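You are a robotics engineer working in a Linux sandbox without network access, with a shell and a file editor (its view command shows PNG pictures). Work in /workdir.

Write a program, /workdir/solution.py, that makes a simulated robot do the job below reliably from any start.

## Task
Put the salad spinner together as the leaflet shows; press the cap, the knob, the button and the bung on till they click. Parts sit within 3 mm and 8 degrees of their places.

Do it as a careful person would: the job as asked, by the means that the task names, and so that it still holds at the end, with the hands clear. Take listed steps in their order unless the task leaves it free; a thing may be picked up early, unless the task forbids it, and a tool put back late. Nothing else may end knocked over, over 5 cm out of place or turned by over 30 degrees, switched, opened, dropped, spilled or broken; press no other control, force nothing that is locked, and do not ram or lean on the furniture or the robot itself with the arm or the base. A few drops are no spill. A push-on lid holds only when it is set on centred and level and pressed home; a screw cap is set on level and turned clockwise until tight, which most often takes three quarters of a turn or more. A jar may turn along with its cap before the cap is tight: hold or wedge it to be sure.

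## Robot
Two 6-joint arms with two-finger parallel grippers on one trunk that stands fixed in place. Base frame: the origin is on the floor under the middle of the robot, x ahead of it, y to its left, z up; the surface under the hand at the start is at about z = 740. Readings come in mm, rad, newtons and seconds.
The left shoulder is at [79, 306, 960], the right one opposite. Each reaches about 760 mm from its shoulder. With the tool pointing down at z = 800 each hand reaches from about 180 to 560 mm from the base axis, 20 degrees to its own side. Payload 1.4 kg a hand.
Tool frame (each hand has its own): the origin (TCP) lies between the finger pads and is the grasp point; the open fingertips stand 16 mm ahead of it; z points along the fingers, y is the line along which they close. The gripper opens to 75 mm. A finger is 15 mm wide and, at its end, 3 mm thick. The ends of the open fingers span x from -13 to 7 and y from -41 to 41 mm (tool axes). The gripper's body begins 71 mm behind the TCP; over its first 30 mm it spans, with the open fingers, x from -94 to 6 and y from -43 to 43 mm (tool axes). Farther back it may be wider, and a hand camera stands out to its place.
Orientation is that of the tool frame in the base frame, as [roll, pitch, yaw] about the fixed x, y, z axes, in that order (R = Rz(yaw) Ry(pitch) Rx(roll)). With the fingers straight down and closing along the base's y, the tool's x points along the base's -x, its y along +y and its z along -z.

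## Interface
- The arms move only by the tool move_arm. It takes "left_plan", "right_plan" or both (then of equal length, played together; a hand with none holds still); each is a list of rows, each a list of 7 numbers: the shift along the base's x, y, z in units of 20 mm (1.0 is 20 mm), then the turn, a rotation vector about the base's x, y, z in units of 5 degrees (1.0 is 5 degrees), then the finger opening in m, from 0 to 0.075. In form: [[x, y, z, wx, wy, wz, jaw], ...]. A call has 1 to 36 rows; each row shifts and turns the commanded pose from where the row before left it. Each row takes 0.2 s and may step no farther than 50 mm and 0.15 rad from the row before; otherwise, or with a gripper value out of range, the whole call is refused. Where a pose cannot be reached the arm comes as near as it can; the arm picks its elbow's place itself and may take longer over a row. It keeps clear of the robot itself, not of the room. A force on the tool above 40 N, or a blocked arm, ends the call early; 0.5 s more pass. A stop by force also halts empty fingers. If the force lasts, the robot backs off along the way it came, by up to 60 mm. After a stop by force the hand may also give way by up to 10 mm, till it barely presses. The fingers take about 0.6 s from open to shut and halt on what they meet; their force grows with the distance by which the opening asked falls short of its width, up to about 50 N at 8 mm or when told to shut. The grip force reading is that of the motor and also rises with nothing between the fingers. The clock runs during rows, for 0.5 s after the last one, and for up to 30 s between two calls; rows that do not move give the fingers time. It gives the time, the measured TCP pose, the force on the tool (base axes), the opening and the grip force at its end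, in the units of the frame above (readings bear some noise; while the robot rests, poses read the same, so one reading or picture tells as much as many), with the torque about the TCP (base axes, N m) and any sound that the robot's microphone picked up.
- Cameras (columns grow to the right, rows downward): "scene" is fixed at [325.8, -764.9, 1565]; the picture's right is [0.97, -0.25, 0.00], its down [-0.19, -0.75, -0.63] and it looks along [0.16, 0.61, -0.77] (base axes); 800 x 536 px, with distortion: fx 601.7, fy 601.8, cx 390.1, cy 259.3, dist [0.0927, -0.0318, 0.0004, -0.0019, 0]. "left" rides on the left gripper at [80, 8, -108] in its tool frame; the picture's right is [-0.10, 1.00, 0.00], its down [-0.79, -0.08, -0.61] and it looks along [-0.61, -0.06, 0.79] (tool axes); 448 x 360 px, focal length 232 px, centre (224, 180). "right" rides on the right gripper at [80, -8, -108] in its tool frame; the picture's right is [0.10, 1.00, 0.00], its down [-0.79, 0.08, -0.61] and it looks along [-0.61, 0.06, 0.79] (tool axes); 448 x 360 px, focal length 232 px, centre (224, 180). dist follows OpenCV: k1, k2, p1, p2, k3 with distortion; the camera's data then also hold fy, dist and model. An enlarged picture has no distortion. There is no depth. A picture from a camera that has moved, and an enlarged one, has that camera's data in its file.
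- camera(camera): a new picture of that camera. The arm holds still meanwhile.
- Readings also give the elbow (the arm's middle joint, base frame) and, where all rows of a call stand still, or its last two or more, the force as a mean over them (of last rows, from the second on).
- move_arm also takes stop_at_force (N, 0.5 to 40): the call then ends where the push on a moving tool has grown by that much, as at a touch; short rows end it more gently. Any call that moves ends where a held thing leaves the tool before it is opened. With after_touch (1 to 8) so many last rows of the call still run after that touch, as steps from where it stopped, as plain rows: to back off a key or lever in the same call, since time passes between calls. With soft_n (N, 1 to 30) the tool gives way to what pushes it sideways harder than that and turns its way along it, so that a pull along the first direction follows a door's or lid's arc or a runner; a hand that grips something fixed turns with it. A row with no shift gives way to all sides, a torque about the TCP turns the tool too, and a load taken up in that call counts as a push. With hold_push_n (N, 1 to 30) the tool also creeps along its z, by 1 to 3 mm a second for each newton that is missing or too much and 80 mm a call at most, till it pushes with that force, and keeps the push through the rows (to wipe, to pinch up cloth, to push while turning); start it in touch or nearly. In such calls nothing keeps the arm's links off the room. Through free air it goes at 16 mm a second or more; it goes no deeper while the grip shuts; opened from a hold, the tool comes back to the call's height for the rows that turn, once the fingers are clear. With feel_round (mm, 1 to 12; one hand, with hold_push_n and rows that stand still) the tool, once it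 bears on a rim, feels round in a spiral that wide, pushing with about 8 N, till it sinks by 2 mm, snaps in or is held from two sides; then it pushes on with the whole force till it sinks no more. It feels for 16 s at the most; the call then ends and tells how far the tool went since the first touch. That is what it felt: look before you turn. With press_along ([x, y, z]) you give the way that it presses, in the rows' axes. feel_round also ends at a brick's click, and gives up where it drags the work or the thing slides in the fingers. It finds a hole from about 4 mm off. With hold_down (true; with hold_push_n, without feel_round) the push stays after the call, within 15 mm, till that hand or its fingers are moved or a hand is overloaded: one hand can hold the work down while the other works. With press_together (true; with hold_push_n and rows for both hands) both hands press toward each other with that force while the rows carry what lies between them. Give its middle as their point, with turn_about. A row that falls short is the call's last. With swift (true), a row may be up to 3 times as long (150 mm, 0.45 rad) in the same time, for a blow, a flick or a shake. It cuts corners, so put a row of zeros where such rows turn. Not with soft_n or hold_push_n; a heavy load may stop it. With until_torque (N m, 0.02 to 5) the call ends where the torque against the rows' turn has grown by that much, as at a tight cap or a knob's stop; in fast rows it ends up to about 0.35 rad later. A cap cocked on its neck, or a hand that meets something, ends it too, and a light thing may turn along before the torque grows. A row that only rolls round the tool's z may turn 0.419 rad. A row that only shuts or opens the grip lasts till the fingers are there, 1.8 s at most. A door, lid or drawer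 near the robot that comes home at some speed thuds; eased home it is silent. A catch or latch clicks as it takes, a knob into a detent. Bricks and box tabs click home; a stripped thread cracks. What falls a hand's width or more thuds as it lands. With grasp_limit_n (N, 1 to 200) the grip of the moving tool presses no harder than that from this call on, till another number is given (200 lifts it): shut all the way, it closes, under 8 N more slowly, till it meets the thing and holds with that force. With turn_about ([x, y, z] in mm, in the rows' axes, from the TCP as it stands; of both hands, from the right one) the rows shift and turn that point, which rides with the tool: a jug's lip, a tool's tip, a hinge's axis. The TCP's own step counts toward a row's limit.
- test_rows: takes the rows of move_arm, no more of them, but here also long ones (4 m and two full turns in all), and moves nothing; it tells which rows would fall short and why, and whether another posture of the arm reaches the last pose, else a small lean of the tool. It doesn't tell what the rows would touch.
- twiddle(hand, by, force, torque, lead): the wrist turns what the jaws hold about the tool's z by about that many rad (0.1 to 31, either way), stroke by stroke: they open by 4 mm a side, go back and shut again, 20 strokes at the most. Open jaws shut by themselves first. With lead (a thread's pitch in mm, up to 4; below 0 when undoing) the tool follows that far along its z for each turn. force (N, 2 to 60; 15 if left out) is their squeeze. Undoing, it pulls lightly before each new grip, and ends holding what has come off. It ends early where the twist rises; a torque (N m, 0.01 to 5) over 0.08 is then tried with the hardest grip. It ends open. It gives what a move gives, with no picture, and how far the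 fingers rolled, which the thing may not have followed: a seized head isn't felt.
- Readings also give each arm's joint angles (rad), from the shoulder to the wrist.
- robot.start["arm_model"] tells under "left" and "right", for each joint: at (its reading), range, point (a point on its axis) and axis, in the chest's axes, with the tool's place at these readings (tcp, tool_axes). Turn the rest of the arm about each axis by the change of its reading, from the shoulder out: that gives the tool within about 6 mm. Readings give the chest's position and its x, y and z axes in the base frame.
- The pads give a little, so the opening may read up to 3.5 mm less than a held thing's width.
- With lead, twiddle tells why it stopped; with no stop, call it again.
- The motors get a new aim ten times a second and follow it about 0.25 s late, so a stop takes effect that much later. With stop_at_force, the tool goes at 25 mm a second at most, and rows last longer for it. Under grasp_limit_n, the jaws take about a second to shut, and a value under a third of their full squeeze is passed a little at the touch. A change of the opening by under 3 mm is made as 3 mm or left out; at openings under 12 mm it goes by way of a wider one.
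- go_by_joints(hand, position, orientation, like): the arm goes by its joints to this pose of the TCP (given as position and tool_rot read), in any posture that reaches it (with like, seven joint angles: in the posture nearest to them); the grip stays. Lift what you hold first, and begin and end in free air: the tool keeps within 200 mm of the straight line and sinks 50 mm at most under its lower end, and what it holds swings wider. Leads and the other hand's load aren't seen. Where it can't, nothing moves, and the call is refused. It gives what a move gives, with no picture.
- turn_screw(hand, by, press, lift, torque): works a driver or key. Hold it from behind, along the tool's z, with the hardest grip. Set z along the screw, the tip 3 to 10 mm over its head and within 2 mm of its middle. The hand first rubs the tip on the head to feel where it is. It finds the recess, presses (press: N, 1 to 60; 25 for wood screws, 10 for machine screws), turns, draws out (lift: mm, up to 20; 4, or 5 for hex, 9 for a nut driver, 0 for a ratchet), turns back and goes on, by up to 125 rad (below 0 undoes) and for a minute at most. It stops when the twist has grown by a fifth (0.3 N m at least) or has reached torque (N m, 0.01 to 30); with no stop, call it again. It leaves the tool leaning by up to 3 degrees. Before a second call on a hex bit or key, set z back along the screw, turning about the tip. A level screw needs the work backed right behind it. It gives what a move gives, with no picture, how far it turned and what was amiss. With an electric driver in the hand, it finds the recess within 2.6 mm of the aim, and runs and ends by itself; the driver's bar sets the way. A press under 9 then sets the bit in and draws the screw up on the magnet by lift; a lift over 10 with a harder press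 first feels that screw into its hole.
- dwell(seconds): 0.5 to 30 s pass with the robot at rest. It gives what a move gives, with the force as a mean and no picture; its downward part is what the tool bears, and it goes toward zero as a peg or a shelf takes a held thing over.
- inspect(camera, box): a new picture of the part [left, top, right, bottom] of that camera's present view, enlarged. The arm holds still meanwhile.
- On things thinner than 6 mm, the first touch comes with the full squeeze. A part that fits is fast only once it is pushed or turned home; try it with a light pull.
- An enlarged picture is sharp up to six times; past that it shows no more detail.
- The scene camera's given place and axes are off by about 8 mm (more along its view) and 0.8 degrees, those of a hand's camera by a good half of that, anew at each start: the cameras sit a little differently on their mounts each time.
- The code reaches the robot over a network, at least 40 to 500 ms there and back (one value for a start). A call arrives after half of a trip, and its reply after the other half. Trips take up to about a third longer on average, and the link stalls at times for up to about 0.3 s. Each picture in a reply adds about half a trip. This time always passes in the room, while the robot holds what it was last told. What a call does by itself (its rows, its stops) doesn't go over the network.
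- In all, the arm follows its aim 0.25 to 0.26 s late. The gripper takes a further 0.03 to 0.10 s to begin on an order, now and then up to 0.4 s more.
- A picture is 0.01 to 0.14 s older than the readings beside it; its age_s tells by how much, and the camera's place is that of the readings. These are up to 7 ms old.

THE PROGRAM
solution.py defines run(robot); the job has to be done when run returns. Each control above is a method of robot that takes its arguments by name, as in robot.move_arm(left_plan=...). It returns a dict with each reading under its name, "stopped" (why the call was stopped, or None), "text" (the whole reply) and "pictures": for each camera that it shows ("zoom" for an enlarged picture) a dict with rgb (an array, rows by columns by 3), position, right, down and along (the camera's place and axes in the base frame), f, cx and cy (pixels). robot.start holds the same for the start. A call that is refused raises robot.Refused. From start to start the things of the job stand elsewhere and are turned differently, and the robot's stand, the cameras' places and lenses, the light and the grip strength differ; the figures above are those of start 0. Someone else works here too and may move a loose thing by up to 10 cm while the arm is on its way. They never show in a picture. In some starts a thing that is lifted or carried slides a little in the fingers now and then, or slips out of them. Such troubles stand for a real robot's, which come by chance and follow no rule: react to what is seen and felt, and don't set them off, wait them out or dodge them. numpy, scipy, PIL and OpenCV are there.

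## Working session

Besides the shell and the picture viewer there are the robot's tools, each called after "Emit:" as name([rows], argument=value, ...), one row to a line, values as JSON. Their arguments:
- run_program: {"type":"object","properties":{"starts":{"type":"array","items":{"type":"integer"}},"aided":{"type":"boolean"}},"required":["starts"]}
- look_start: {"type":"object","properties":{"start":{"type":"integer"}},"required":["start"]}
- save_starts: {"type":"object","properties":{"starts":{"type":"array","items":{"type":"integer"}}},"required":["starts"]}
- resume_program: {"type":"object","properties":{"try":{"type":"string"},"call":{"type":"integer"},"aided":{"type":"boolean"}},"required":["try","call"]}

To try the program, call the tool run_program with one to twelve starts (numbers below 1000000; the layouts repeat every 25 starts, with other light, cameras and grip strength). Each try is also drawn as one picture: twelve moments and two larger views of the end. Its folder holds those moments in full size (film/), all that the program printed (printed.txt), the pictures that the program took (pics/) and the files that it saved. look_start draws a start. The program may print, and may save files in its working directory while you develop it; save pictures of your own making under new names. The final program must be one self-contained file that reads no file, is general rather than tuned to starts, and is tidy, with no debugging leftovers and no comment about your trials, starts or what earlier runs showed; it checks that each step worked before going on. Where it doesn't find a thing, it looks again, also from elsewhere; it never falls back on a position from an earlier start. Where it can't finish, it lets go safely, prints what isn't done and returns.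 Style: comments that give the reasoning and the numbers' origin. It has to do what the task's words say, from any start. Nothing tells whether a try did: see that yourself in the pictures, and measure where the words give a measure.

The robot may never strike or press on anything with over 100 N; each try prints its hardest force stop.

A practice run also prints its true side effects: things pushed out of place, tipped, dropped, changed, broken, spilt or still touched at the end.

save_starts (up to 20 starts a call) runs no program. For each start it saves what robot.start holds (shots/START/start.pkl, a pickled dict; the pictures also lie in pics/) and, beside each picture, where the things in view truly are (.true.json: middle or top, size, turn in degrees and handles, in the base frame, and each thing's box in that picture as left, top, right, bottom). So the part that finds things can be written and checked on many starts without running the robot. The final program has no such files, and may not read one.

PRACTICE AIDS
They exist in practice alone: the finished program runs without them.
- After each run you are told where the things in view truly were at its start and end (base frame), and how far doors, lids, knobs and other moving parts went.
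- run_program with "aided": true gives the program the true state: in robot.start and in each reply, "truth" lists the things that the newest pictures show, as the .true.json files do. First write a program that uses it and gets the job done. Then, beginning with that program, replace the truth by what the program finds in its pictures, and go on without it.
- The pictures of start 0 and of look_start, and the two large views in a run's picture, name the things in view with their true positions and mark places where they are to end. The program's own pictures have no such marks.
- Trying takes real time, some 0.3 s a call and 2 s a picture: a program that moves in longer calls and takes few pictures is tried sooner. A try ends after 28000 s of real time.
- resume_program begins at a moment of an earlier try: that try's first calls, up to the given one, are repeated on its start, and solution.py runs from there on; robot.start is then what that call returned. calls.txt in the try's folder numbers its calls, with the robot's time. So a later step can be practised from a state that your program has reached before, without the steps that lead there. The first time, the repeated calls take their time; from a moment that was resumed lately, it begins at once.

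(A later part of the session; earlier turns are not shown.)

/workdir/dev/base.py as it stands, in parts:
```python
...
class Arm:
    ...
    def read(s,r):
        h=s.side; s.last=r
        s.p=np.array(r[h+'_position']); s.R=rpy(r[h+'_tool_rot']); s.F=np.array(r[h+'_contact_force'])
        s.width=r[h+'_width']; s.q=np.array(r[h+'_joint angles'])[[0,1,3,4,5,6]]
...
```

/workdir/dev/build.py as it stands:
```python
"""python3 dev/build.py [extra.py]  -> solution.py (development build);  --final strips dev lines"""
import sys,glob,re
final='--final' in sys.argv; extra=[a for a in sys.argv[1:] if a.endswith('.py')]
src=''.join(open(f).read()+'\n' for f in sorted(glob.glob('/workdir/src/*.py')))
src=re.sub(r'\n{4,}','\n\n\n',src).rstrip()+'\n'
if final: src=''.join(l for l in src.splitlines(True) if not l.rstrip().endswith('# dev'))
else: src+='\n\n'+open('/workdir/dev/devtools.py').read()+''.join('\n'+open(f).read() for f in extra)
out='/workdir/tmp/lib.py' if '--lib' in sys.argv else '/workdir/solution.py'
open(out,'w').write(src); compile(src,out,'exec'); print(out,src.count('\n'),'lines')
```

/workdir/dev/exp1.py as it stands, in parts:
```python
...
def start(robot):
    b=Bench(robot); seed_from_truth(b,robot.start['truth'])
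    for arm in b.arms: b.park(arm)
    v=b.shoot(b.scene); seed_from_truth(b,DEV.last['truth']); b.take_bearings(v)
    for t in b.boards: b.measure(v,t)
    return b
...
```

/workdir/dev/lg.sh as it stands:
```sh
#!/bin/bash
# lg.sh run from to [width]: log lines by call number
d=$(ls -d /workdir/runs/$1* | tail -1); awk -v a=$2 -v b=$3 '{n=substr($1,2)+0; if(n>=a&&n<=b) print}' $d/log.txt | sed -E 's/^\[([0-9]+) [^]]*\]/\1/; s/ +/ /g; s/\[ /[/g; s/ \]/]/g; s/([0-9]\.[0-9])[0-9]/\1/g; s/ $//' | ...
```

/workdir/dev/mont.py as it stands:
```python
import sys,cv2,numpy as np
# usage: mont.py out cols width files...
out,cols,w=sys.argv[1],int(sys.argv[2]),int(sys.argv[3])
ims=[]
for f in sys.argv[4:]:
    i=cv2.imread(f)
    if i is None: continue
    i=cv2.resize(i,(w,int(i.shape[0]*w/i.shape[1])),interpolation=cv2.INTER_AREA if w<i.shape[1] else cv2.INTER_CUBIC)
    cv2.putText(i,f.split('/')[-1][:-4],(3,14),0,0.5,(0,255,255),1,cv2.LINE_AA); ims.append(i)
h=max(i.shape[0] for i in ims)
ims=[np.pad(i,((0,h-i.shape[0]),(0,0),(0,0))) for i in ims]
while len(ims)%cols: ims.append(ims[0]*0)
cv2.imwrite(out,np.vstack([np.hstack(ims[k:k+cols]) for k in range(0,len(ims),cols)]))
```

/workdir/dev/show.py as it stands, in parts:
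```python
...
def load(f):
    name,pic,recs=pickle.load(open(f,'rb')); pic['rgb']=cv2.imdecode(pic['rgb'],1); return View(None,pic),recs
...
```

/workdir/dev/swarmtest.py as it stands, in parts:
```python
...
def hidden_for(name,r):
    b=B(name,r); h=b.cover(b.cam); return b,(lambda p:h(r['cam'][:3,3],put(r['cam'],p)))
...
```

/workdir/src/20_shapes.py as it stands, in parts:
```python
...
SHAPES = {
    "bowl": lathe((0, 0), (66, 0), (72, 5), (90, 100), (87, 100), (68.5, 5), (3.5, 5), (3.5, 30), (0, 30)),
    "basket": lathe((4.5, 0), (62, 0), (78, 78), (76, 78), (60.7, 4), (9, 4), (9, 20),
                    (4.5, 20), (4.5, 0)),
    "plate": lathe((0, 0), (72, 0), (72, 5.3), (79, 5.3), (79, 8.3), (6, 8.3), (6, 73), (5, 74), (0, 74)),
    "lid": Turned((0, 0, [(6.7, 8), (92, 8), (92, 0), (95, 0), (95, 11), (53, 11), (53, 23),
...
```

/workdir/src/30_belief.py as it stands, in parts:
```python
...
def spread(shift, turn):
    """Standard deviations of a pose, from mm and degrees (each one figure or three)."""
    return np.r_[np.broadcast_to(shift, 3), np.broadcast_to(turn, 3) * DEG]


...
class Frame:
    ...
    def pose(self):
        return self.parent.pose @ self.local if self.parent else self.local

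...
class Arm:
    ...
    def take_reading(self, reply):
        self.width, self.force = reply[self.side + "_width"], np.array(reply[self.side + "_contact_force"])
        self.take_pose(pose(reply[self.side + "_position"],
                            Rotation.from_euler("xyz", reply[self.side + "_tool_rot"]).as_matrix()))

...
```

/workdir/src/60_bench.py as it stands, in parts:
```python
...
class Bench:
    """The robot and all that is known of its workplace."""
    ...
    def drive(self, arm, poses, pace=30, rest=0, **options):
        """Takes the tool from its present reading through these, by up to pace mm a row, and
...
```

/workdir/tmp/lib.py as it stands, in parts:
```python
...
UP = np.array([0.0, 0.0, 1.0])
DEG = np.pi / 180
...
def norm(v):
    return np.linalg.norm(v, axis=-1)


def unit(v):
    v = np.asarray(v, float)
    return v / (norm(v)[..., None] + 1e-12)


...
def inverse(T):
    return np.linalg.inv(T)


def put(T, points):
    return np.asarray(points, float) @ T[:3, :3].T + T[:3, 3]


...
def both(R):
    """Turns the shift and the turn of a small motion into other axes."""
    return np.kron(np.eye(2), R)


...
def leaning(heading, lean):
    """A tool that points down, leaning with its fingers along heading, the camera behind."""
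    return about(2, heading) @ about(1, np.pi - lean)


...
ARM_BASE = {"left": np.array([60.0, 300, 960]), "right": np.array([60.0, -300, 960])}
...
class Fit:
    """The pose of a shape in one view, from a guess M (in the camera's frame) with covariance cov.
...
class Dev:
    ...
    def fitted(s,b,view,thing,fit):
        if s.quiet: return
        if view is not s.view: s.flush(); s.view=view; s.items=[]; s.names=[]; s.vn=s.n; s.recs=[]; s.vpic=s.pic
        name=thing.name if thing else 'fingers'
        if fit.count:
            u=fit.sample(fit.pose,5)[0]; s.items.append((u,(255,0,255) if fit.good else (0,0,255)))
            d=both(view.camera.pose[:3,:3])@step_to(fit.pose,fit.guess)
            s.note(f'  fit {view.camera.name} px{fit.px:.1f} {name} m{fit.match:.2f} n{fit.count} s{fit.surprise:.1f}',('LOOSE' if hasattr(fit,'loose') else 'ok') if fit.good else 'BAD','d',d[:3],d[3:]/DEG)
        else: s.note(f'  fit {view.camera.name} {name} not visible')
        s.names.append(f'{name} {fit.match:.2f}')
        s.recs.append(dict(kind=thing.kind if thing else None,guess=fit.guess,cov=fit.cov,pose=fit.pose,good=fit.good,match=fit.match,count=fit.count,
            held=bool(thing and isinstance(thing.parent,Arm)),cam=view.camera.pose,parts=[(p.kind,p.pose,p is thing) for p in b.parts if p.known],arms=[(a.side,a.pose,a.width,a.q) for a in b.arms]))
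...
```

View /workdir/tmp/m.png

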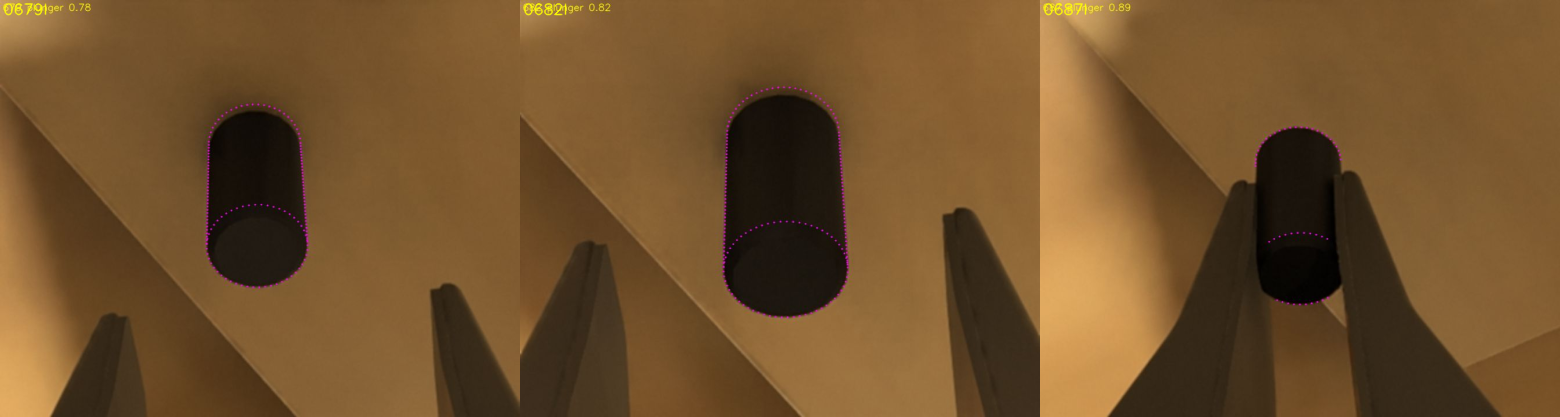

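```bash
cd /workdir; cat dev/parfit.py; grep -h -o "brake plunger[^;]*" -r shots/0/*.true.json | head -2; python3 - <<'E'
import json,glob
f=sorted(glob.glob('/workdir/shots/*/pics/*scene.true.json'))[:1]
print(f)
for t in json.load(open(f[0])):
    print(t['name'],t.get('size'),t.get('tilt'))
E
```

```text
exec(open('/workdir/dev/swarmtest.py').read().split("if __name__=='__main__':\n  rng")[0])
def gear(p): return lathe((p[0],0),(p[1],0),(p[1],p[2]),(p[3],p[2]),(p[3],19),(p[0],19),(p[0],0),teeth=p[1])
M={'sun':(gear,[6.5,11.8,10,9.4],[.1,.15,.2,0]),'planet':(gear,[3.4,16.4,10,7.04],[.1,.15,.2,0]),
 'plunger':(lambda p:lathe((0,0),(6-p[0],0),(6,p[0]),(6,p[1]-p[0]),(6-p[0],p[1]),(0,p[1])),[.3,23],[.2,.2])}
kind=sys.argv[1]; make,p,st=M[kind]; p=np.array(p,float); V=[]
for f in sorted(glob.glob('/workdir/runs/0[12]*/v/*.pkl')):
    if f<'/workdir/runs/016': continue
    name,_,recs=pickle.load(open(f,'rb'))
    for r in recs:
        if name!='scene' and r['kind']==kind and r['good'] and r['count']>100: V.append((f,name,r))
V=[[load(f)[0],r['pose'],hidden_for(n,r)[1]] for f,n,r in V[::len(V)//14+1]]; print(len(V))
def cost(p,upd=False):
    sh=make(p); c=0
    for e in V:
        f=Fit(e[0],sh,e[1],np.diag(spread(1,1.5)**2),e[2])
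        if upd: e[1]=f.pose
        u,n,_,_=f.sample(f.pose,4); d,sure=e[0].nearest_edges(u,n,4); c+=np.mean(1-sure/(1+(d/.8)**2))
    return c/len(V)
for it in range(4):
    cost(p,True); best=cost(p,True)
    for i in np.flatnonzero(st):
        for s in(1,-1):
            q=p.copy(); q[i]+=s*st[i]; c=cost(q)
            if c<best: best,p=c,q; break
    print(kind,round(best,3),p)
['/workdir/shots/0/pics/000_scene.true.json']grep: shots/0/*.true.json: No such file or directory
Traceback (most recent call last):
  File "<stdin>", line 5, in <module>
TypeError: string indices must be integers, not 'str'
```

```bash
cd /workdir; python3 - <<'E'
import json,glob
d=json.load(open('/workdir/shots/0/pics/000_scene.true.json'))
print(d.keys())
for k,v in d.items():
    if isinstance(v,list):
        for t in v:
            if isinstance(t,dict): print(t['name'],t.get('size'),t.get('tilt'))
E
sed -i "s/'plunger':(lambda p:lathe((0,0),(6-p\[0\],0),(6,p\[0\]),(6,p\[1\]-p\[0\]),(6-p\[0\],p\[1\]),(0,p\[1\])),\[.3,23\],\[.2,.2\])/'plunger':(lambda p:lathe((0,0),(6-p[0],0),(6,p[2]),(6,p[1]-p[2]),(6-p[0],p[1]),(0,p[1])),[1.1,23,1.1],[.15,.2,.15])/" dev/parfit.py; python3 dev/build.py --lib; time python3 dev/parfit.py plunger
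```

```text
dict_keys(['time_s', 'things'])
spinner bowl [180.0, 180.0, 100.0] 0
spinner basket [156.0, 156.0, 78.0] 0
drive plate [158.0, 158.0, 74.0] 0
spinner lid [190.0, 190.0, 27.0] 0
small gear [20.0, 20.0, 19.0] 0
planet gear [29.0, 29.0, 19.0] 0
planet gear [29.0, 29.0, 19.0] 0
planet gear [29.0, 29.0, 19.0] 0
crank wheel [94.0, 94.0, 41.0] 0
spacer collar [22.0, 22.0, 9.0] 0
brake plunger [12.0, 12.0, 23.0] 0
centre cap [24.0, 24.0, 15.0] 0
crank knob [23.0, 23.0, 49.0] 98
brake button [30.0, 30.0, 23.0] 0
bung [29.0, 29.0, 23.0] 0
basket board [300.0, 335.0, 8.0] 0
/workdir/tmp/lib.py 2303 lines
5
plunger 0.435 [ 0.95 23.2   1.1 ]
plunger 0.418 [ 0.8 23.4  1.1]
plunger 0.38 [ 0.95 23.4   1.1 ]
plunger 0.374 [ 0.95 23.4   1.1 ]
real	0m5.841s
user	0m5.347s
sys	0m0.414s
```

```bash
cd /workdir; dev/lg.sh 021_start76 352 416 150 | grep -vE "fit .* (lid|bowl|plate) |not visible" | cut -c1-120; tail -3 runs/021_start76/calls.txt | cut -c1-400; ls runs/021_start76
```

```text
352 seen at [-1.2 -1.8 70.8] slant 0.1 doubt 0.7
353 move r 3 [0.9 1.2 -11.] -> [460.8 -5.7 928.2] F [0.1 0.7 0.8] w 17.8 57.5
353 steer 59.8 at [0.5 -0.5 62.8] slant 0.1 doubt 0.8
354 move r 1 [-0.8 -0.0 -3.0] -> [460.5 -5.7 924.9] F [0.2 -0.1 0.9] w 17.8 57.1
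354 steer 59.8 at [0.4 -0.7 59.5] slant 0.2 doubt 0.8
355 fit right px5.5 sun m0.8 n166 s0.0 ok d [0.0 0. -0.0] [0.0 -0.0 -0.]
356 seen at [0.5 -0.5 60.2] slant 0.4 doubt 0.6
358 move l 23 [344. -442.4 -33.6] -> [414. 139.5 979.2] F [-0.6 0.5 1.3] w 74.9 0.0
359 fit left px0.4 wheel m0.7 n83 s0.2 ok d [0.7 -0.5 0.5] [-0.1 0.1 0.1]
360 fit right px5.4 sun m0.8 n167 s0.0 ok d [0.0 0.0 -0.0] [0.0 0.0 0.]
362 fit left px4.9 sun m0.9 n37 s0.2 ok d [-0.2 0.7 -0.1] [0.1 -0.0 -0.]
362 seen at [-0.1 1.8 57.6] slant 0.8 doubt 2.2
363 move r 1 [0.4 -2.6 0.3] -> [462. -7.9 923.9] F [2.3 1.7 1.2] w 17.8 56.8
363 steer 58.0 at [0.9 0.5 57.2] slant 0.6 doubt 2.3
364 fit right px5.4 sun m0.8 n167 s0.0 ok d [-0. -0. -0.] [-0.0 0.0 0.]
366 fit left px4.8 sun m0.8 n41 s5.1 ok d [0.5 0.4 -0.3] [-0.1 -0.0 0.0]
366 seen at [1.5 -2.6 54.2] slant 0.5 doubt 0.8
367 move r 2 [-1.4 2.2 3.2] -> [460.9 -5.4 924.3] F [0. -0.1 -1.] w 17.8 57.6
367 steer 57.5 at [2.1 0.4 56.1] slant 0.8 doubt 0.8
368 move r 1 [-2.1 -0.8 1.3] -> [459.3 -5. 927.4] F [3.8 2.2 0.2] w 17.8 56.7
368 steer 57.5 at [0.7 0.7 59.4] slant 1.1 doubt 0.6
369 move r 1 [-0.3 -0.8 -1.8] -> [460.9 -5.7 929.1] F [-3.2 -2.6 -0.8] w 17.8 56.5
369 steer 57.5 at [1.5 1.1 61.1] slant 1.2 doubt 0.8
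370 move r 1 [-1.0 -1.2 -1.8] -> [459.9 -5.8 927.7] F [-3.3 -2.8 -0.5] w 17.8 56.8
370 steer 59.1 at [0.3 0.3 59.3] slant 0.2 doubt 0.6
371 move r 1 [-0.3 -0.7 -2.] -> [458.9 -6.9 926.3] F [0.6 -0.8 0.6] w 17.8 57.0
371 steer 57.4 at [-0.9 -0.6 57.8] slant 0.5 doubt 0.6
372 move r 1 [0.9 0.2 -2.] -> [458. -7.5 923.8] F [0.1 0.7 1.5] w 17.8 57.6
372 steer 55.9 at [-1.9 -1.3 55.2] slant 0.9 doubt 0.9
373 move r 1 [1.9 1.0 -1.9] -> [459.5 -7.5 920.7] F [-3.3 -2.2 0.8] w 17.8 56.6
373 steer 53.3 at [-0.7 -1.0 52.1] slant 1.1 doubt 0.7
374 move r 1 [0.3 0.4 -2.0] -> [462.2 -5.5 920.4] F [0.7 1. 6.2] w 17.8 57.4
374 steer 50.1 at [2.7 0.8 52.1] slant 0.3 doubt 1.0
375 move r 1 [-2.6 -1.1 -2.0] -> [457.6 -7.7 913.3] F [3.1 2.9 1.4] w 17.8 57.1
375 steer 50.1 at [-1.8 -1.9 44.8] slant 0.6 doubt 1.0
375 ENTRY FAILED
376 move r 1 [-2.4 -0.5 0.1] -> [456.2 -7.1 913.7] F [4.1 3.5 -0.8] w 17.8 56.6
377 fit right px5.5 sun m0.8 n167 s0.0 ok d [-0.0 -0.0 0.0] [0. 0.0 0.]
379 fit left px4.8 sun m0.8 n59 s0.8 ok d [-1.5 -0.4 -0.0] [0.0 0.3 -0.0]
379 seen at [-2.7 0.8 45.] slant 1.2 doubt 2.7
380 fit right px5.4 sun m0.8 n167 s0.0 ok d [-0.0 0. 0.0] [0.0 -0.0 -0.]
382 fit left px4.8 sun m0.8 n57 s0.6 ok d [0.0 0.1 0.2] [0.1 0.1 0.0]
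382 seen at [-1.4 -1.2 44.8] slant 1.2 doubt 0.4
383 move r 6 [0.0 -0.1 13.] -> [457.2 -7.2 925.4] F [-0.1 -0.7 -1.9] w 17.8 57.4
383 steer 58.0 at [0.0 -0.0 57.1] slant 0.2 doubt 0.6
384 fit right px5.4 sun m0.8 n166 s0.0 ok d [-0.0 0. 0.] [0.0 -0.0 -0.]
386 fit left px4.9 sun m0.7 n41 s0.1 ok d [-0.2 0.5 -0.1] [0.1 -0.0 -0.]
386 seen at [-3.1 -0.1 56.9] slant 1.4 doubt 2.8
387 move r 2 [4.2 -0.5 0.7] -> [461.6 -6. 930.8] F [-3.1 -3. -0.1] w 17.8 57.0
387 steer 57.5 at [1.8 1.6 62.3] slant 1.0 doubt 3.0
388 move r 2 [-0.8 -2.4 -4.7] -> [460.8 -9.4 926.7] F [-1.6 -0.3 0.3] w 17.8 56.4
388 steer 57.5 at [0.6 -1.7 58.0] slant 0.1 doubt 2.7
389 move r 1 [-0.1 0.8 -0.5] -> [460.3 -9.3 926.5] F [-0.8 -0.4 1.] w 17.8 56.9
389 steer 57.5 at [0.1 -1.7 57.8] slant 0.2 doubt 2.7
390 move r 1 [0.3 0.8 -1.9] -> [459.9 -8.7 925.] F [-0.6 0.3 1.5] w 17.8 57.4
390 steer 55.8 at [0.0 -1.7 56.2] slant 0.3 doubt 2.7
391 move r 1 [0.4 0.8 -1.9] -> [459.7 -8.6 922.3] F [-0.9 0. 1.6] w 17.8 57.4
391 steer 54.3 at [-0.1 -1.8 53.5] slant 0.7 doubt 2.7
392 move r 1 [0.5 1.0 -1.9] -> [460.5 -8. 920.1] F [-3. -1.7 2.8] w 17.8 57.4
392 steer 51.5 at [0.7 -1.2 51.2] slant 0.7 doubt 2.7
393 move r 1 [-0.2 0.4 -1.5] -> [461.1 -6.8 920.] F [-1.9 -1.8 3.3] w 17.8 56.8
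393 steer 49.8 at [1.5 -0.2 51.2] slant 0.4 doubt 2.7
394 move r 1 [-1.1 -0.4 -1.4] -> [462. -4.8 919.8] F [0.5 -0.4 9.] w 17.8 57.2
394 steer 49.8 at [2.6 1.9 51.2] slant 0.3 doubt 3.0
395 fit right px5.4 sun m0.8 n162 s0.0 ok d [0.0 0.0 -0.0] [-0.0 -0.0 -0.]
397 fit left px4.8 sun m0.7 n37 s0.2 ok d [-0.0 0.1 0.1] [0.2 -0.1 0.0]
397 seen at [2.0 -1.6 53.1] slant 2.1 doubt 0.9
397 ENTRY FAILED
398 move r 2 [1.6 1.7 6.2] -> [462.1 -4.1 922.3] F [-2.8 -2.3 -0.7] w 17.8 57.1
399 fit right px5.5 sun m0.8 n167 s0.1 ok d [-0.0 0.0 -0.0] [-0.1 0.1 0.0]
401 fit left px4.8 sun m0.8 n38 s0.2 ok d [-0.1 0.7 -0.4] [0.1 0.1 0.0]
401 seen at [1.7 1.2 54.6] slant 0.7 doubt 2.7
402 fit right px5.4 sun m0.8 n163 s0.0 ok d [-0.0 0.0 -0.0] [-0.0 0.0 0.]
404 fit left px4.8 sun m0.8 n36 s1.1 ok d [-0.2 0.1 0.3] [0.1 -0.0 0.0]
404 seen at [2.8 -0.2 54.3] slant 1.0 doubt 0.8
405 move r 2 [-2.9 0.3 3.6] -> [458.7 -2.9 922.9] F [1.1 -0.1 -1.6] w 17.8 57.0
405 steer 58.0 at [-0.2 1.7 55.4] slant 0.9 doubt 0.7
406 fit right px5.5 sun m0.8 n167 s0.0 ok d [-0.0 -0.0 -0.0] [-0.1 -0.0 -0.]
408 fit left px4.9 sun m0.8 n41 s0.3 ok d [0.1 0.1 -0.0] [-0.0 -0.0 -0.]
408 seen at [-0.9 1.1 54.6] slant 0.8 doubt 0.5
409 move r 1 [1.1 -1.4 2.8] -> [459.2 -4.5 924.4] F [-0.7 -0.2 -1.4] w 17.8 56.8
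409 steer 57.5 at [-0.4 0.8 56.3] slant 0.9 doubt 0.5
410 move r 1 [0.6 -1.1 1.1] -> [459.4 -5.4 925.7] F [1.3 1.5 0.1] w 17.8 57.3
410 steer 57.5 at [-0.2 -0.0 57.6] slant 0.9 doubt 0.4
411 move r 1 [0.3 -0.1 -2.] -> [459.1 -6.8 924.5] F [2.8 1.4 0.7] w 17.8 57.0
411 steer 55.7 at [-0.6 -1.4 56.4] slant 1.1 doubt 0.6
412 move r 1 [0.2 1.2 -2.0] -> [457.1 -6.5 921.4] F [2.9 1.6 1.3] w 17.8 56.6
412 steer 54.4 at [-1.8 -2. 53.4] slant 0.7 doubt 0.9
413 move r 1 [2. 1.7 -2.] -> [458.5 -5.6 921.9] F [-2.5 -2.1 -0.5] w 17.8 57.0
413 steer 51.4 at [-0.2 -1.1 53.9] slant 0.4 doubt 0.6
414 move r 1 [0.4 0.8 -2.] -> [459.6 -4.8 921.4] F [-1.2 0. 1.2] w 17.8 57.1
414 steer 51.9 at [0.8 -0.2 53.4] slant 0.2 doubt 0.6
415 move r 1 [-0.7 0.0 -2.] -> [460.2 -4.3 920.] F [0.9 -0.6 1.2] w 17.8 57.0
415 steer 51.5 at [1.5 0.2 52.0] slant 0.1 doubt 0.7
416 move r 1 [-1.3 -0.5 -2.] -> [459.3 -4.7 916.1] F [1.6 1.2 0.7] w 17.8 57.1
416 steer 50.1 at [0.6 -0.2 48.1] slant 0.2 doubt 0.6
502 563.9 s move_arm
503 592.6 s test_rows
504 598.7 s move_arm
calls.txt
ck
film
film.png
log.txt
pics
printed.txt
solution.py
v
```

```bash
cd /workdir; dev/lg.sh 021_start76 360 387 150 | grep -E "fit " | cut -c1-120; R=runs/021_start76; python3 dev/mont.py tmp/m.png 3 520 $R/v/0360r.jpg $R/v/0361s.jpg $R/v/0362l.jpg $R/v/0366l.jpg $R/v/0386l.jpg $R/v/0397l.jpg
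```

```text
360 fit right px4.4 lid m0.8 n433 s1.0 ok d [0.5 -1.3 -0.0] [0.1 -0.0 -0.1]
360 fit right px4.7 plate m0.8 n54 s0.7 ok d [-0.1 0.4 0.1] [-0.4 -0.4 -1.0]
360 fit right px5.4 sun m0.8 n167 s0.0 ok d [0.0 0.0 -0.0] [0.0 0.0 0.]
361 fit scene px3.4 lid m0.7 n537 s0.5 ok d [0.2 -0.1 -0.0] [-0. 0.0 -0.0]
361 fit scene plate not visible
361 fit scene sun not visible
362 fit left px4.5 lid m0.7 n418 s6.5 ok d [0.1 0.0 -1.0] [0.0 0.1 0.1]
362 fit left px4.6 plate m0.8 n47 s0.7 LOOSE d [1.7 -2.3 -0.3] [0.1 0.3 0.7]
362 fit left px4.9 sun m0.9 n37 s0.2 ok d [-0.2 0.7 -0.1] [0.1 -0.0 -0.]
364 fit right px4.4 lid m0.7 n442 s2.1 ok d [-1.2 1.7 0.5] [0.0 -0.0 0.0]
364 fit right px4.7 plate m0.9 n36 s1.0 ok d [-0.3 0.7 0.6] [-0.6 -0.3 -0.4]
364 fit right px5.4 sun m0.8 n167 s0.0 ok d [-0. -0. -0.] [-0.0 0.0 0.]
365 fit scene px3.4 lid m0.7 n533 s0.8 ok d [0.3 -0.1 0.0] [-0.0 0.0 -0.1]
365 fit scene plate not visible
365 fit scene sun not visible
366 fit left px4.5 lid m0.7 n441 s0.7 ok d [-0.4 0.7 0.0] [0.0 -0.0 0.0]
366 fit left px4.6 plate m0.9 n36 s0.2 ok d [0.1 -0.2 -0.1] [0.0 0.0 0.0]
366 fit left px4.8 sun m0.8 n41 s5.1 ok d [0.5 0.4 -0.3] [-0.1 -0.0 0.0]
377 fit right px4.6 lid m0.7 n495 s5.4 ok d [-1.4 -0.2 0.3] [0.0 -0.0 0.1]
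377 fit right px4.9 plate m0.9 n26 s0.9 ok d [-0.1 0.2 0.0] [-0.0 -0.0 0.3]
377 fit right px5.5 sun m0.8 n167 s0.0 ok d [-0.0 -0.0 0.0] [0. 0.0 0.]
378 fit scene px3.4 lid m0.8 n546 s0.5 LOOSE d [-1. -1.5 0.0] [-0.0 0.1 -0.1]
378 fit scene plate not visible
378 fit scene sun not visible
379 fit left px4.5 lid m0.7 n578 s0.3 ok d [0.0 -0.0 0.2] [0.0 -0.1 0.0]
379 fit left px4.6 plate m0.8 n31 s2.0 LOOSE d [1.3 -2.2 -0.0] [1.0 -0.9 -0.5]
379 fit left px4.8 sun m0.8 n59 s0.8 ok d [-1.5 -0.4 -0.0] [0.0 0.3 -0.0]
380 fit right px4.6 lid m0.7 n499 s1.1 ok d [-1.4 1.7 -0.] [-0.0 -0.0 0.2]
380 fit right px4.9 plate m0.9 n28 s0.5 ok d [-0.3 0.7 0.0] [-0.3 -0.1 -0.8]
380 fit right px5.4 sun m0.8 n167 s0.0 ok d [-0.0 0. 0.0] [0.0 -0.0 -0.]
381 fit scene px3.4 lid m0.7 n560 s9.0 ok d [-0.3 -1.2 0.0] [0.0 0.1 -0.0]
381 fit scene plate not visible
381 fit scene sun not visible
382 fit left px4.5 lid m0.7 n578 s1.9 ok d [0.1 0.3 0.2] [-0.2 0.0 0.1]
382 fit left px4.6 plate m0.8 n28 s0.2 ok d [0.1 -0.1 -0.0] [0.0 -0.1 2.2]
382 fit left px4.8 sun m0.8 n57 s0.6 ok d [0.0 0.1 0.2] [0.1 0.1 0.0]
384 fit right px4.4 lid m0.8 n436 s1.7 ok d [0.1 0.5 0.3] [-0.0 -0.0 0.0]
384 fit right px4.7 plate m0.9 n37 s0.3 ok d [0.1 -0.0 -0.0] [0. 0.0 0.2]
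384 fit right px5.4 sun m0.8 n166 s0.0 ok d [-0.0 0. 0.] [0.0 -0.0 -0.]
385 fit scene px3.3 lid m0.7 n558 s0.7 ok d [-0.0 -0.2 -0.0] [-0.0 0.0 -0.0]
385 fit scene plate not visible
385 fit scene sun not visible
386 fit left px4.5 lid m0.7 n456 s0.2 ok d [-0.1 0.1 -0.] [-0.0 0.0 0.0]
386 fit left px4.6 plate m0.9 n38 s2.4 LOOSE d [2.2 -1.5 0.1] [-0.4 1.4 3.2]
386 fit left px4.9 sun m0.7 n41 s0.1 ok d [-0.2 0.5 -0.1] [0.1 -0.0 -0.]
```

View /workdir/tmp/m.png

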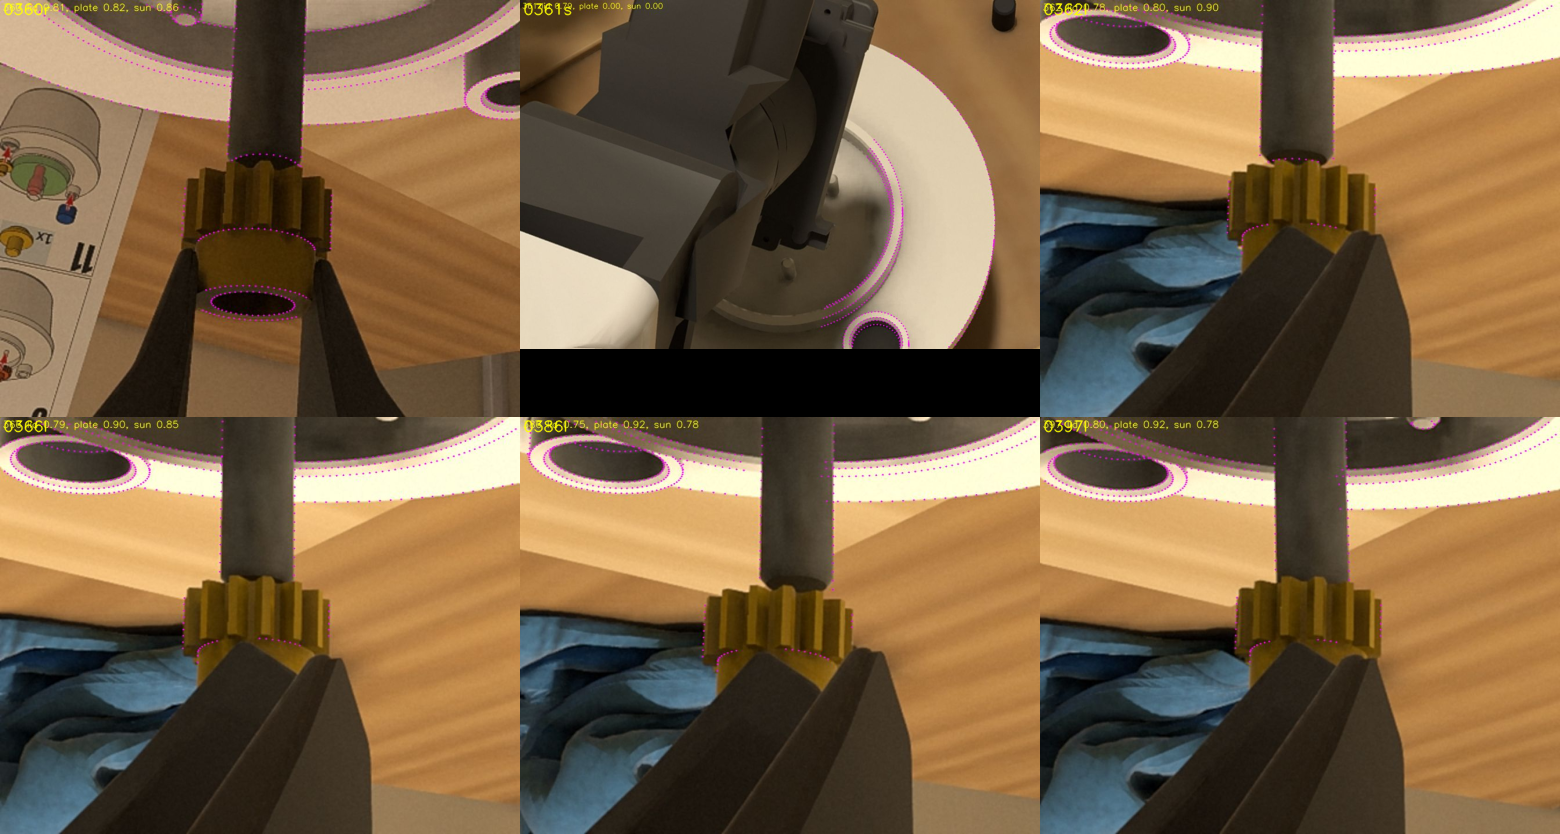

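```bash
cd /workdir; sed -n 1,40p dev/swarmtest.py | cut -c1-220
```

```text
import glob,sys
exec(open('/workdir/dev/show.py').read().split("if __name__")[0])
class B(Bench):
    def __init__(s,name,r):
        class P: pass
        s.parts=[];s.arms=[]; s.cam=object()
        for k,T,me in r['parts']:
            if not me: p=P(); p.pose=T;p.shape=SHAPES[k];p.known=True; s.parts.append(p)
        for side,T,w,q in r['arms']:
            a=P(); a.side,a.pose,a.width,a.q=side,T,w,q; a.camera=s.cam if side==name else None; s.arms.append(a)
            if side==name: s.own=a
def hidden_for(name,r):
    b=B(name,r); h=b.cover(b.cam); return b,(lambda p:h(r['cam'][:3,3],put(r['cam'],p)))
if __name__=='__main__':
  rng=np.random.default_rng(1); res={}
  for f in sorted(glob.glob('/workdir/runs/02*/v/*.pkl')+glob.glob('/workdir/runs/017*/v/*.pkl')):
    name=pickle.load(open(f,'rb'))[0]
    if name=='scene': continue
    v,recs=load(f)
    for r in recs:
        if r['held'] and len(res.get(r['kind'],[]))<8 and r['match']>.7 and rng.random()<.4:
            b,h=hidden_for(name,r); R=r['cam'][:3,:3].T@b.own.pose[:3,:3]; A=both(R); sig=spread((4,.5,4),(2,10,2)); cov=A@np.diag(sig**2)@A.T
            M=nudged(r['pose'],A@(sig*rng.normal(size=6)*1.2)); out=[]
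            for th in(False,True):
                t0=time.time(); fit=Fit(v,SHAPES[r['kind']],M,cov,h,thorough=th); e=put(fit.pose,SHAPES[r['kind']].middle)-put(r['pose'],SHAPES[r['kind']].middle)
                out.append('+' if fit.good and norm(e)<1.5 else 'X' if fit.good else '-')
            res.setdefault(r['kind'],[]).append(''.join(out))
  for k,x in res.items(): print(k,*x)
  print(time.time()-t0)
  for n in(143,147):
    v,recs=load(f'/workdir/runs/020_start76/v/0{n}.pkl'); r=recs[-1]; b,h=hidden_for('left',r); A=both(r['cam'][:3,:3].T@b.own.pose[:3,:3]); cov=A@np.diag(spread((4,.5,4),(2,10,2))**2)@A.T
    fit=Fit(v,SHAPES['basket'],r['guess'],cov,h,thorough=True); print(fit.match,A.T@step_to(fit.pose,r['guess'])/spread(1,1))
```

```bash
cd /workdir; cat > dev/indep.py <<'E'
"""independent fits of each recorded thing in a view: python3 dev/indep.py run n n n"""
exec(open('/workdir/dev/swarmtest.py').read().split("if __name__=='__main__':\n  rng")[0])
np.set_printoptions(precision=2,suppress=True,linewidth=170)
for n in sys.argv[2:]:
    f=glob.glob(f'/workdir/runs/{sys.argv[1]}*/v/{int(n):04d}.pkl')[0]; name=pickle.load(open(f,'rb'))[0]; v,recs=load(f)
    for r in recs:
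        if not r['good']: continue
        b,h=hidden_for(name,r); A=both(r['cam'][:3,:3].T); cov=A@np.diag(spread(3,.3)**2)@A.T
        fit=Fit(v,SHAPES[r['kind']],r['pose'],cov,h); top=UP*(SHAPES[r['kind']].height if r['kind']=='plate' else 0)
        P=r['cam']@fit.pose; G=r['cam']@r['guess']; line=unit(put(P,top)-r['cam'][:3,3]); side=unit(np.cross(line,UP)); up=np.cross(side,line)
        C=inverse(fit.info+inverse(cov)); Rm=np.array([side,up,line])@r['cam'][:3,:3]
        print(n,name,r['kind'],f'm{fit.match:.2f} n{fit.count}',put(P,top),'line',line,'d(side,up,depth)',np.array([side,up,line])@(put(P,top)-put(G,top)),'sd',np.sqrt(np.diag(Rm@C[:3,:3]@Rm.T)))
E
python3 dev/indep.py 021_start76 355 360 362 364 366 384 386
```

```text
355 right lid m0.80 n423 [453.33   3.62 833.88] line [ 0.53  0.51 -0.67] d(side,up,depth) [-0.19 -1.08  0.25] sd [0.14 0.16 0.43]
355 right plate m0.77 n83 [454.1    3.46 900.27] line [ 0.66  0.63 -0.41] d(side,up,depth) [-0.07 -0.09  0.71] sd [0.16 0.23 1.19]
355 right sun m0.86 n167 [454.53   3.04 905.37] line [ 0.67  0.64 -0.38] d(side,up,depth) [ 0.02 -0.    0.03] sd [0.13 0.13 0.74]
360 right lid m0.81 n435 [453.7    4.05 834.37] line [ 0.53  0.51 -0.67] d(side,up,depth) [ 1.32 -0.42 -0.4 ] sd [0.14 0.16 0.43]
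360 right plate m0.82 n54 [454.49   4.15 901.21] line [ 0.66  0.63 -0.4 ] d(side,up,depth) [-1.29  0.17  1.57] sd [0.17 0.24 1.67]
360 right sun m0.86 n167 [454.55   3.26 904.44] line [ 0.67  0.64 -0.38] d(side,up,depth) [-0.02 -0.02 -0.02] sd [0.13 0.13 0.73]
362 left lid m0.78 n419 [453.8    4.35 833.42] line [ 0.46 -0.71 -0.52] d(side,up,depth) [-0.08 -0.96  0.2 ] sd [0.23 0.19 1.18]
362 left plate m0.77 n48 [456.21  -0.64 901.3 ] line [ 0.51 -0.79 -0.34] d(side,up,depth) [-0.51  0.75  4.41] sd [0.19 0.22 2.39]
362 left sun m0.90 n38 [454.22   4.28 904.3 ] line [ 0.51 -0.79 -0.33] d(side,up,depth) [-0.15 -0.43 -1.14] sd [0.12 0.19 1.73]
364 right lid m0.79 n441 [453.43   4.25 834.8 ] line [ 0.53  0.53 -0.66] d(side,up,depth) [-2.16  0.58 -0.28] sd [0.14 0.16 0.44]
364 right plate m0.99 n37 [454.16   3.94 903.3 ] line [ 0.66  0.65 -0.37] d(side,up,depth) [-1.7   1.08  0.94] sd [0.17 2.85 1.9 ]
364 right sun m0.87 n167 [454.6    0.53 902.27] line [ 0.67  0.64 -0.38] d(side,up,depth) [ 0.   -0.01 -0.04] sd [0.13 0.13 0.73]
366 left lid m0.79 n440 [453.19   5.08 834.63] line [ 0.46 -0.72 -0.52] d(side,up,depth) [ 0.01 -0.54 -1.18] sd [0.21 0.19 1.13]
366 left plate m0.91 n37 [455.29   0.69 903.16] line [ 0.51 -0.79 -0.33] d(side,up,depth) [-0.01  0.8   2.72] sd [0.19 2.94 2.41]
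366 left sun m0.84 n41 [455.23   1.08 902.01] line [ 0.51 -0.79 -0.34] d(side,up,depth) [-0.71 -0.35 -0.3 ] sd [0.12 0.18 1.75]
384 right lid m0.81 n436 [453.07   3.38 835.11] line [ 0.54  0.52 -0.66] d(side,up,depth) [-0.31  0.61  0.28] sd [0.14 0.16 0.43]
384 right plate m0.98 n38 [453.61   2.98 903.49] line [ 0.67  0.64 -0.37] d(side,up,depth) [0.15 1.13 2.75] sd [0.17 2.83 1.93]
384 right sun m0.84 n167 [451.5    1.29 904.84] line [ 0.67  0.65 -0.37] d(side,up,depth) [-0.01  0.01  0.02] sd [0.13 0.13 0.75]
386 left lid m0.76 n458 [452.41   3.3  835.09] line [ 0.46 -0.72 -0.52] d(side,up,depth) [-0.02 -0.2  -0.78] sd [0.21 0.19 1.08]
386 left plate m0.90 n39 [456.1   -0.83 903.55] line [ 0.51 -0.8  -0.33] d(side,up,depth) [-3.    1.44  3.75] sd [0.18 2.94 2.41]
386 left sun m0.77 n41 [451.13   1.9  904.8 ] line [ 0.5  -0.8  -0.33] d(side,up,depth) [-0.1  -0.3  -0.74] sd [0.12 0.17 1.76]
```

```bash
cd /workdir; cat > dev/probe_fric.py <<'E'
def run(robot):
    bench=Bench(robot); rng=np.random.default_rng(int(abs(robot.start['left_position'][1])*10)); data=[]
    for (x,y,z),lean,head in ((430,190,960),15,-15),((520,200,930),35,-10),((330,260,930),0,0):
        for arm in bench.arms:
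            s=np.sign(ARM_BASE[arm.side][1]); goal=pose((x,s*y,z))@leaning(s*head*DEG,lean*DEG)
            bench.drive(arm,[goal],30,1)
        tot=np.zeros((2,6)); rec=[]
        for i in range(70):
            size=rng.choice([0.7,1.5,3,6]); st=np.zeros((2,6))
            for k in range(2):
                st[k,:3]=rng.normal(size=3)*size-0.15*tot[k,:3]
                if rng.random()<.4: st[k,3:]=rng.normal(size=3)*size*.35*DEG-0.15*tot[k,3:]
            if i%10==9: st[:]=0
            tot+=st; n=int(np.ceil(norm(st[:,:3]).max()/4+1e-6)); rest=int(i%3==0)*2
            plans={a.side+'_plan':[[*map(float,st[k]/n/spread(20,5)),.075]]*n+[[0]*6+[.075]]*rest for k,a in enumerate(bench.arms)}
            r=robot.move_arm(**plans)
            rec.append((st,n,rest,{k:v for k,v in r.items() if k not in('pictures','truth')}))
        for a in bench.arms: a.take_reading(r)
        data.append(rec)
    pickle.dump(data,open('fric.pkl','wb'))
E
python3 dev/build.py dev/probe_fric.py
```

```text
/workdir/solution.py 2324 lines
```

Emit:
run_program(starts=[76,77], aided=true)

```text
start 76: the program ran to its end; ended at 257 s after 216 calls; force stops 0; side effects: none; picture: runs/022_start76/film.png
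truly, at the start (base frame, mm): spinner bowl middle [508.0, 40.0, 790.0], turned -90.0 degrees; spinner basket middle [586.0, 380.0, 787.0], turned -90.0 degrees; drive plate middle [430.0, 256.0, 785.0], turned -90.0 degrees; spinner lid middle [570.0, -283.0, 761.0], turned -90.0 degrees; small gear middle [617.0, -115.0, 757.0], turned 20.0 degrees; planet gear middle [573.0, -128.0, 757.0], turned -90.0 degrees; planet gear middle [498.0, -118.0, 757.0], turned -8.0 degrees; planet gear middle [428.0, -91.0, 757.0], turned 43.0 degrees; crank wheel middle [386.0, -325.0, 768.0], turned 119.0 degrees; spacer collar middle [433.0, -208.0, 752.0], turned -90.0 degrees; brake plunger middle [623.0, 69.0, 751.0], turned 112.0 degrees; centre cap middle [373.0, -142.0, 755.0], turned -52.0 degrees; crank knob middle [638.0, 160.0, 754.0], turned -140.0 degrees; brake button middle [453.0, 428.0, 759.0], turned -90.0 degrees; bung middle [367.0, 460.0, 759.0], turned -176.0 degrees; gear board middle [508.0, -238.0, 744.0], turned -90.0 degrees
truly, at the end (base frame, mm): spinner bowl middle [508.0, 40.0, 790.0], turned -90.0 degrees; spinner basket middle [586.0, 380.0, 787.0], turned -90.0 degrees; drive plate middle [430.0, 256.0, 785.0], turned -90.0 degrees; spinner lid middle [570.0, -283.0, 761.0], turned -90.0 degrees; small gear middle [617.0, -115.0, 757.0], turned 20.0 degrees; planet gear middle [573.0, -128.0, 757.0], turned -90.0 degrees; planet gear middle [498.0, -118.0, 757.0], turned -8.0 degrees; planet gear middle [428.0, -91.0, 757.0], turned 43.0 degrees; crank wheel middle [386.0, -325.0, 768.0], turned 119.0 degrees; spacer collar middle [433.0, -208.0, 752.0], turned -90.0 degrees; brake plunger middle [623.0, 69.0, 751.0], turned 112.0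 degrees; centre cap middle [373.0, -142.0, 755.0], turned -52.0 degrees; crank knob middle [638.0, 160.0, 754.0], turned -140.0 degrees; brake button middle [453.0, 428.0, 759.0], turned -90.0 degrees; bung middle [367.0, 460.0, 759.0], turned -176.0 degrees; basket board middle [508.0, 318.0, 744.0], turned -90.0 degrees

start 77: the program ran to its end; ended at 297 s after 216 calls; force stops 0; side effects: none; picture: runs/022_start77/film.png
truly, at the start (base frame, mm): spinner bowl middle [408.0, -10.0, 790.0], turned -90.0 degrees; spinner basket middle [561.0, 340.0, 787.0], turned -28.0 degrees; drive plate middle [313.0, 209.0, 785.0], turned -93.0 degrees; spinner lid middle [470.0, -333.0, 761.0], turned -90.0 degrees; small gear middle [556.0, -153.0, 757.0], turned 175.0 degrees; planet gear middle [473.0, -178.0, 757.0], turned -90.0 degrees; planet gear middle [397.0, -182.0, 757.0], turned -167.0 degrees; planet gear middle [255.0, -156.0, 757.0], turned -93.0 degrees; crank wheel middle [287.0, -393.0, 768.0], turned -69.0 degrees; spacer collar middle [328.0, -244.0, 752.0], turned -99.0 degrees; brake plunger middle [484.0, 135.0, 759.0], turned -175.0 degrees; centre cap middle [283.0, -224.0, 755.0], turned 143.0 degrees; crank knob middle [530.0, 51.0, 751.0], turned 105.0 degrees; brake button middle [292.0, 431.0, 757.0], turned -109.0 degrees; bung middle [253.0, 359.0, 759.0], turned -158.0 degrees; gear board middle [408.0, -288.0, 744.0], turned -90.0 degrees
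truly, at the end (base frame, mm): spinner bowl middle [408.0, -10.0, 790.0], turned -90.0 degrees; spinner basket middle [561.0, 340.0, 787.0], turned -28.0 degrees; drive plate middle [313.0, 209.0, 785.0], turned -93.0 degrees; spinner lid middle [470.0, -333.0, 761.0], turned -90.0 degrees; small gear middle [556.0, -153.0, 757.0], turned 175.0 degrees; planet gear middle [473.0, -178.0, 757.0], turned -90.0 degrees; planet gear middle [397.0, -182.0, 757.0], turned -167.0 degrees; planet gear middle [255.0, -156.0, 757.0], turned -93.0 degrees; crank wheel middle [287.0, -393.0, 768.0], turned -69.0 degrees; spacer collar middle [328.0, -244.0, 752.0], turned -99.0 degrees; brake plunger middle [484.0, 135.0, 759.0], turned -175.0 degrees; centre cap middle [283.0, -224.0, 755.0], turned 143.0 degrees; crank knob middle [530.0, 51.0, 751.0], turned 105.0 degrees; brake button middle [292.0, 431.0, 757.0], turned -109.0 degrees; bung middle [253.0, 359.0, 759.0], turned -158.0 degrees; basket board middle [394.0, 268.0, 744.0], turned -93.0 degrees
```

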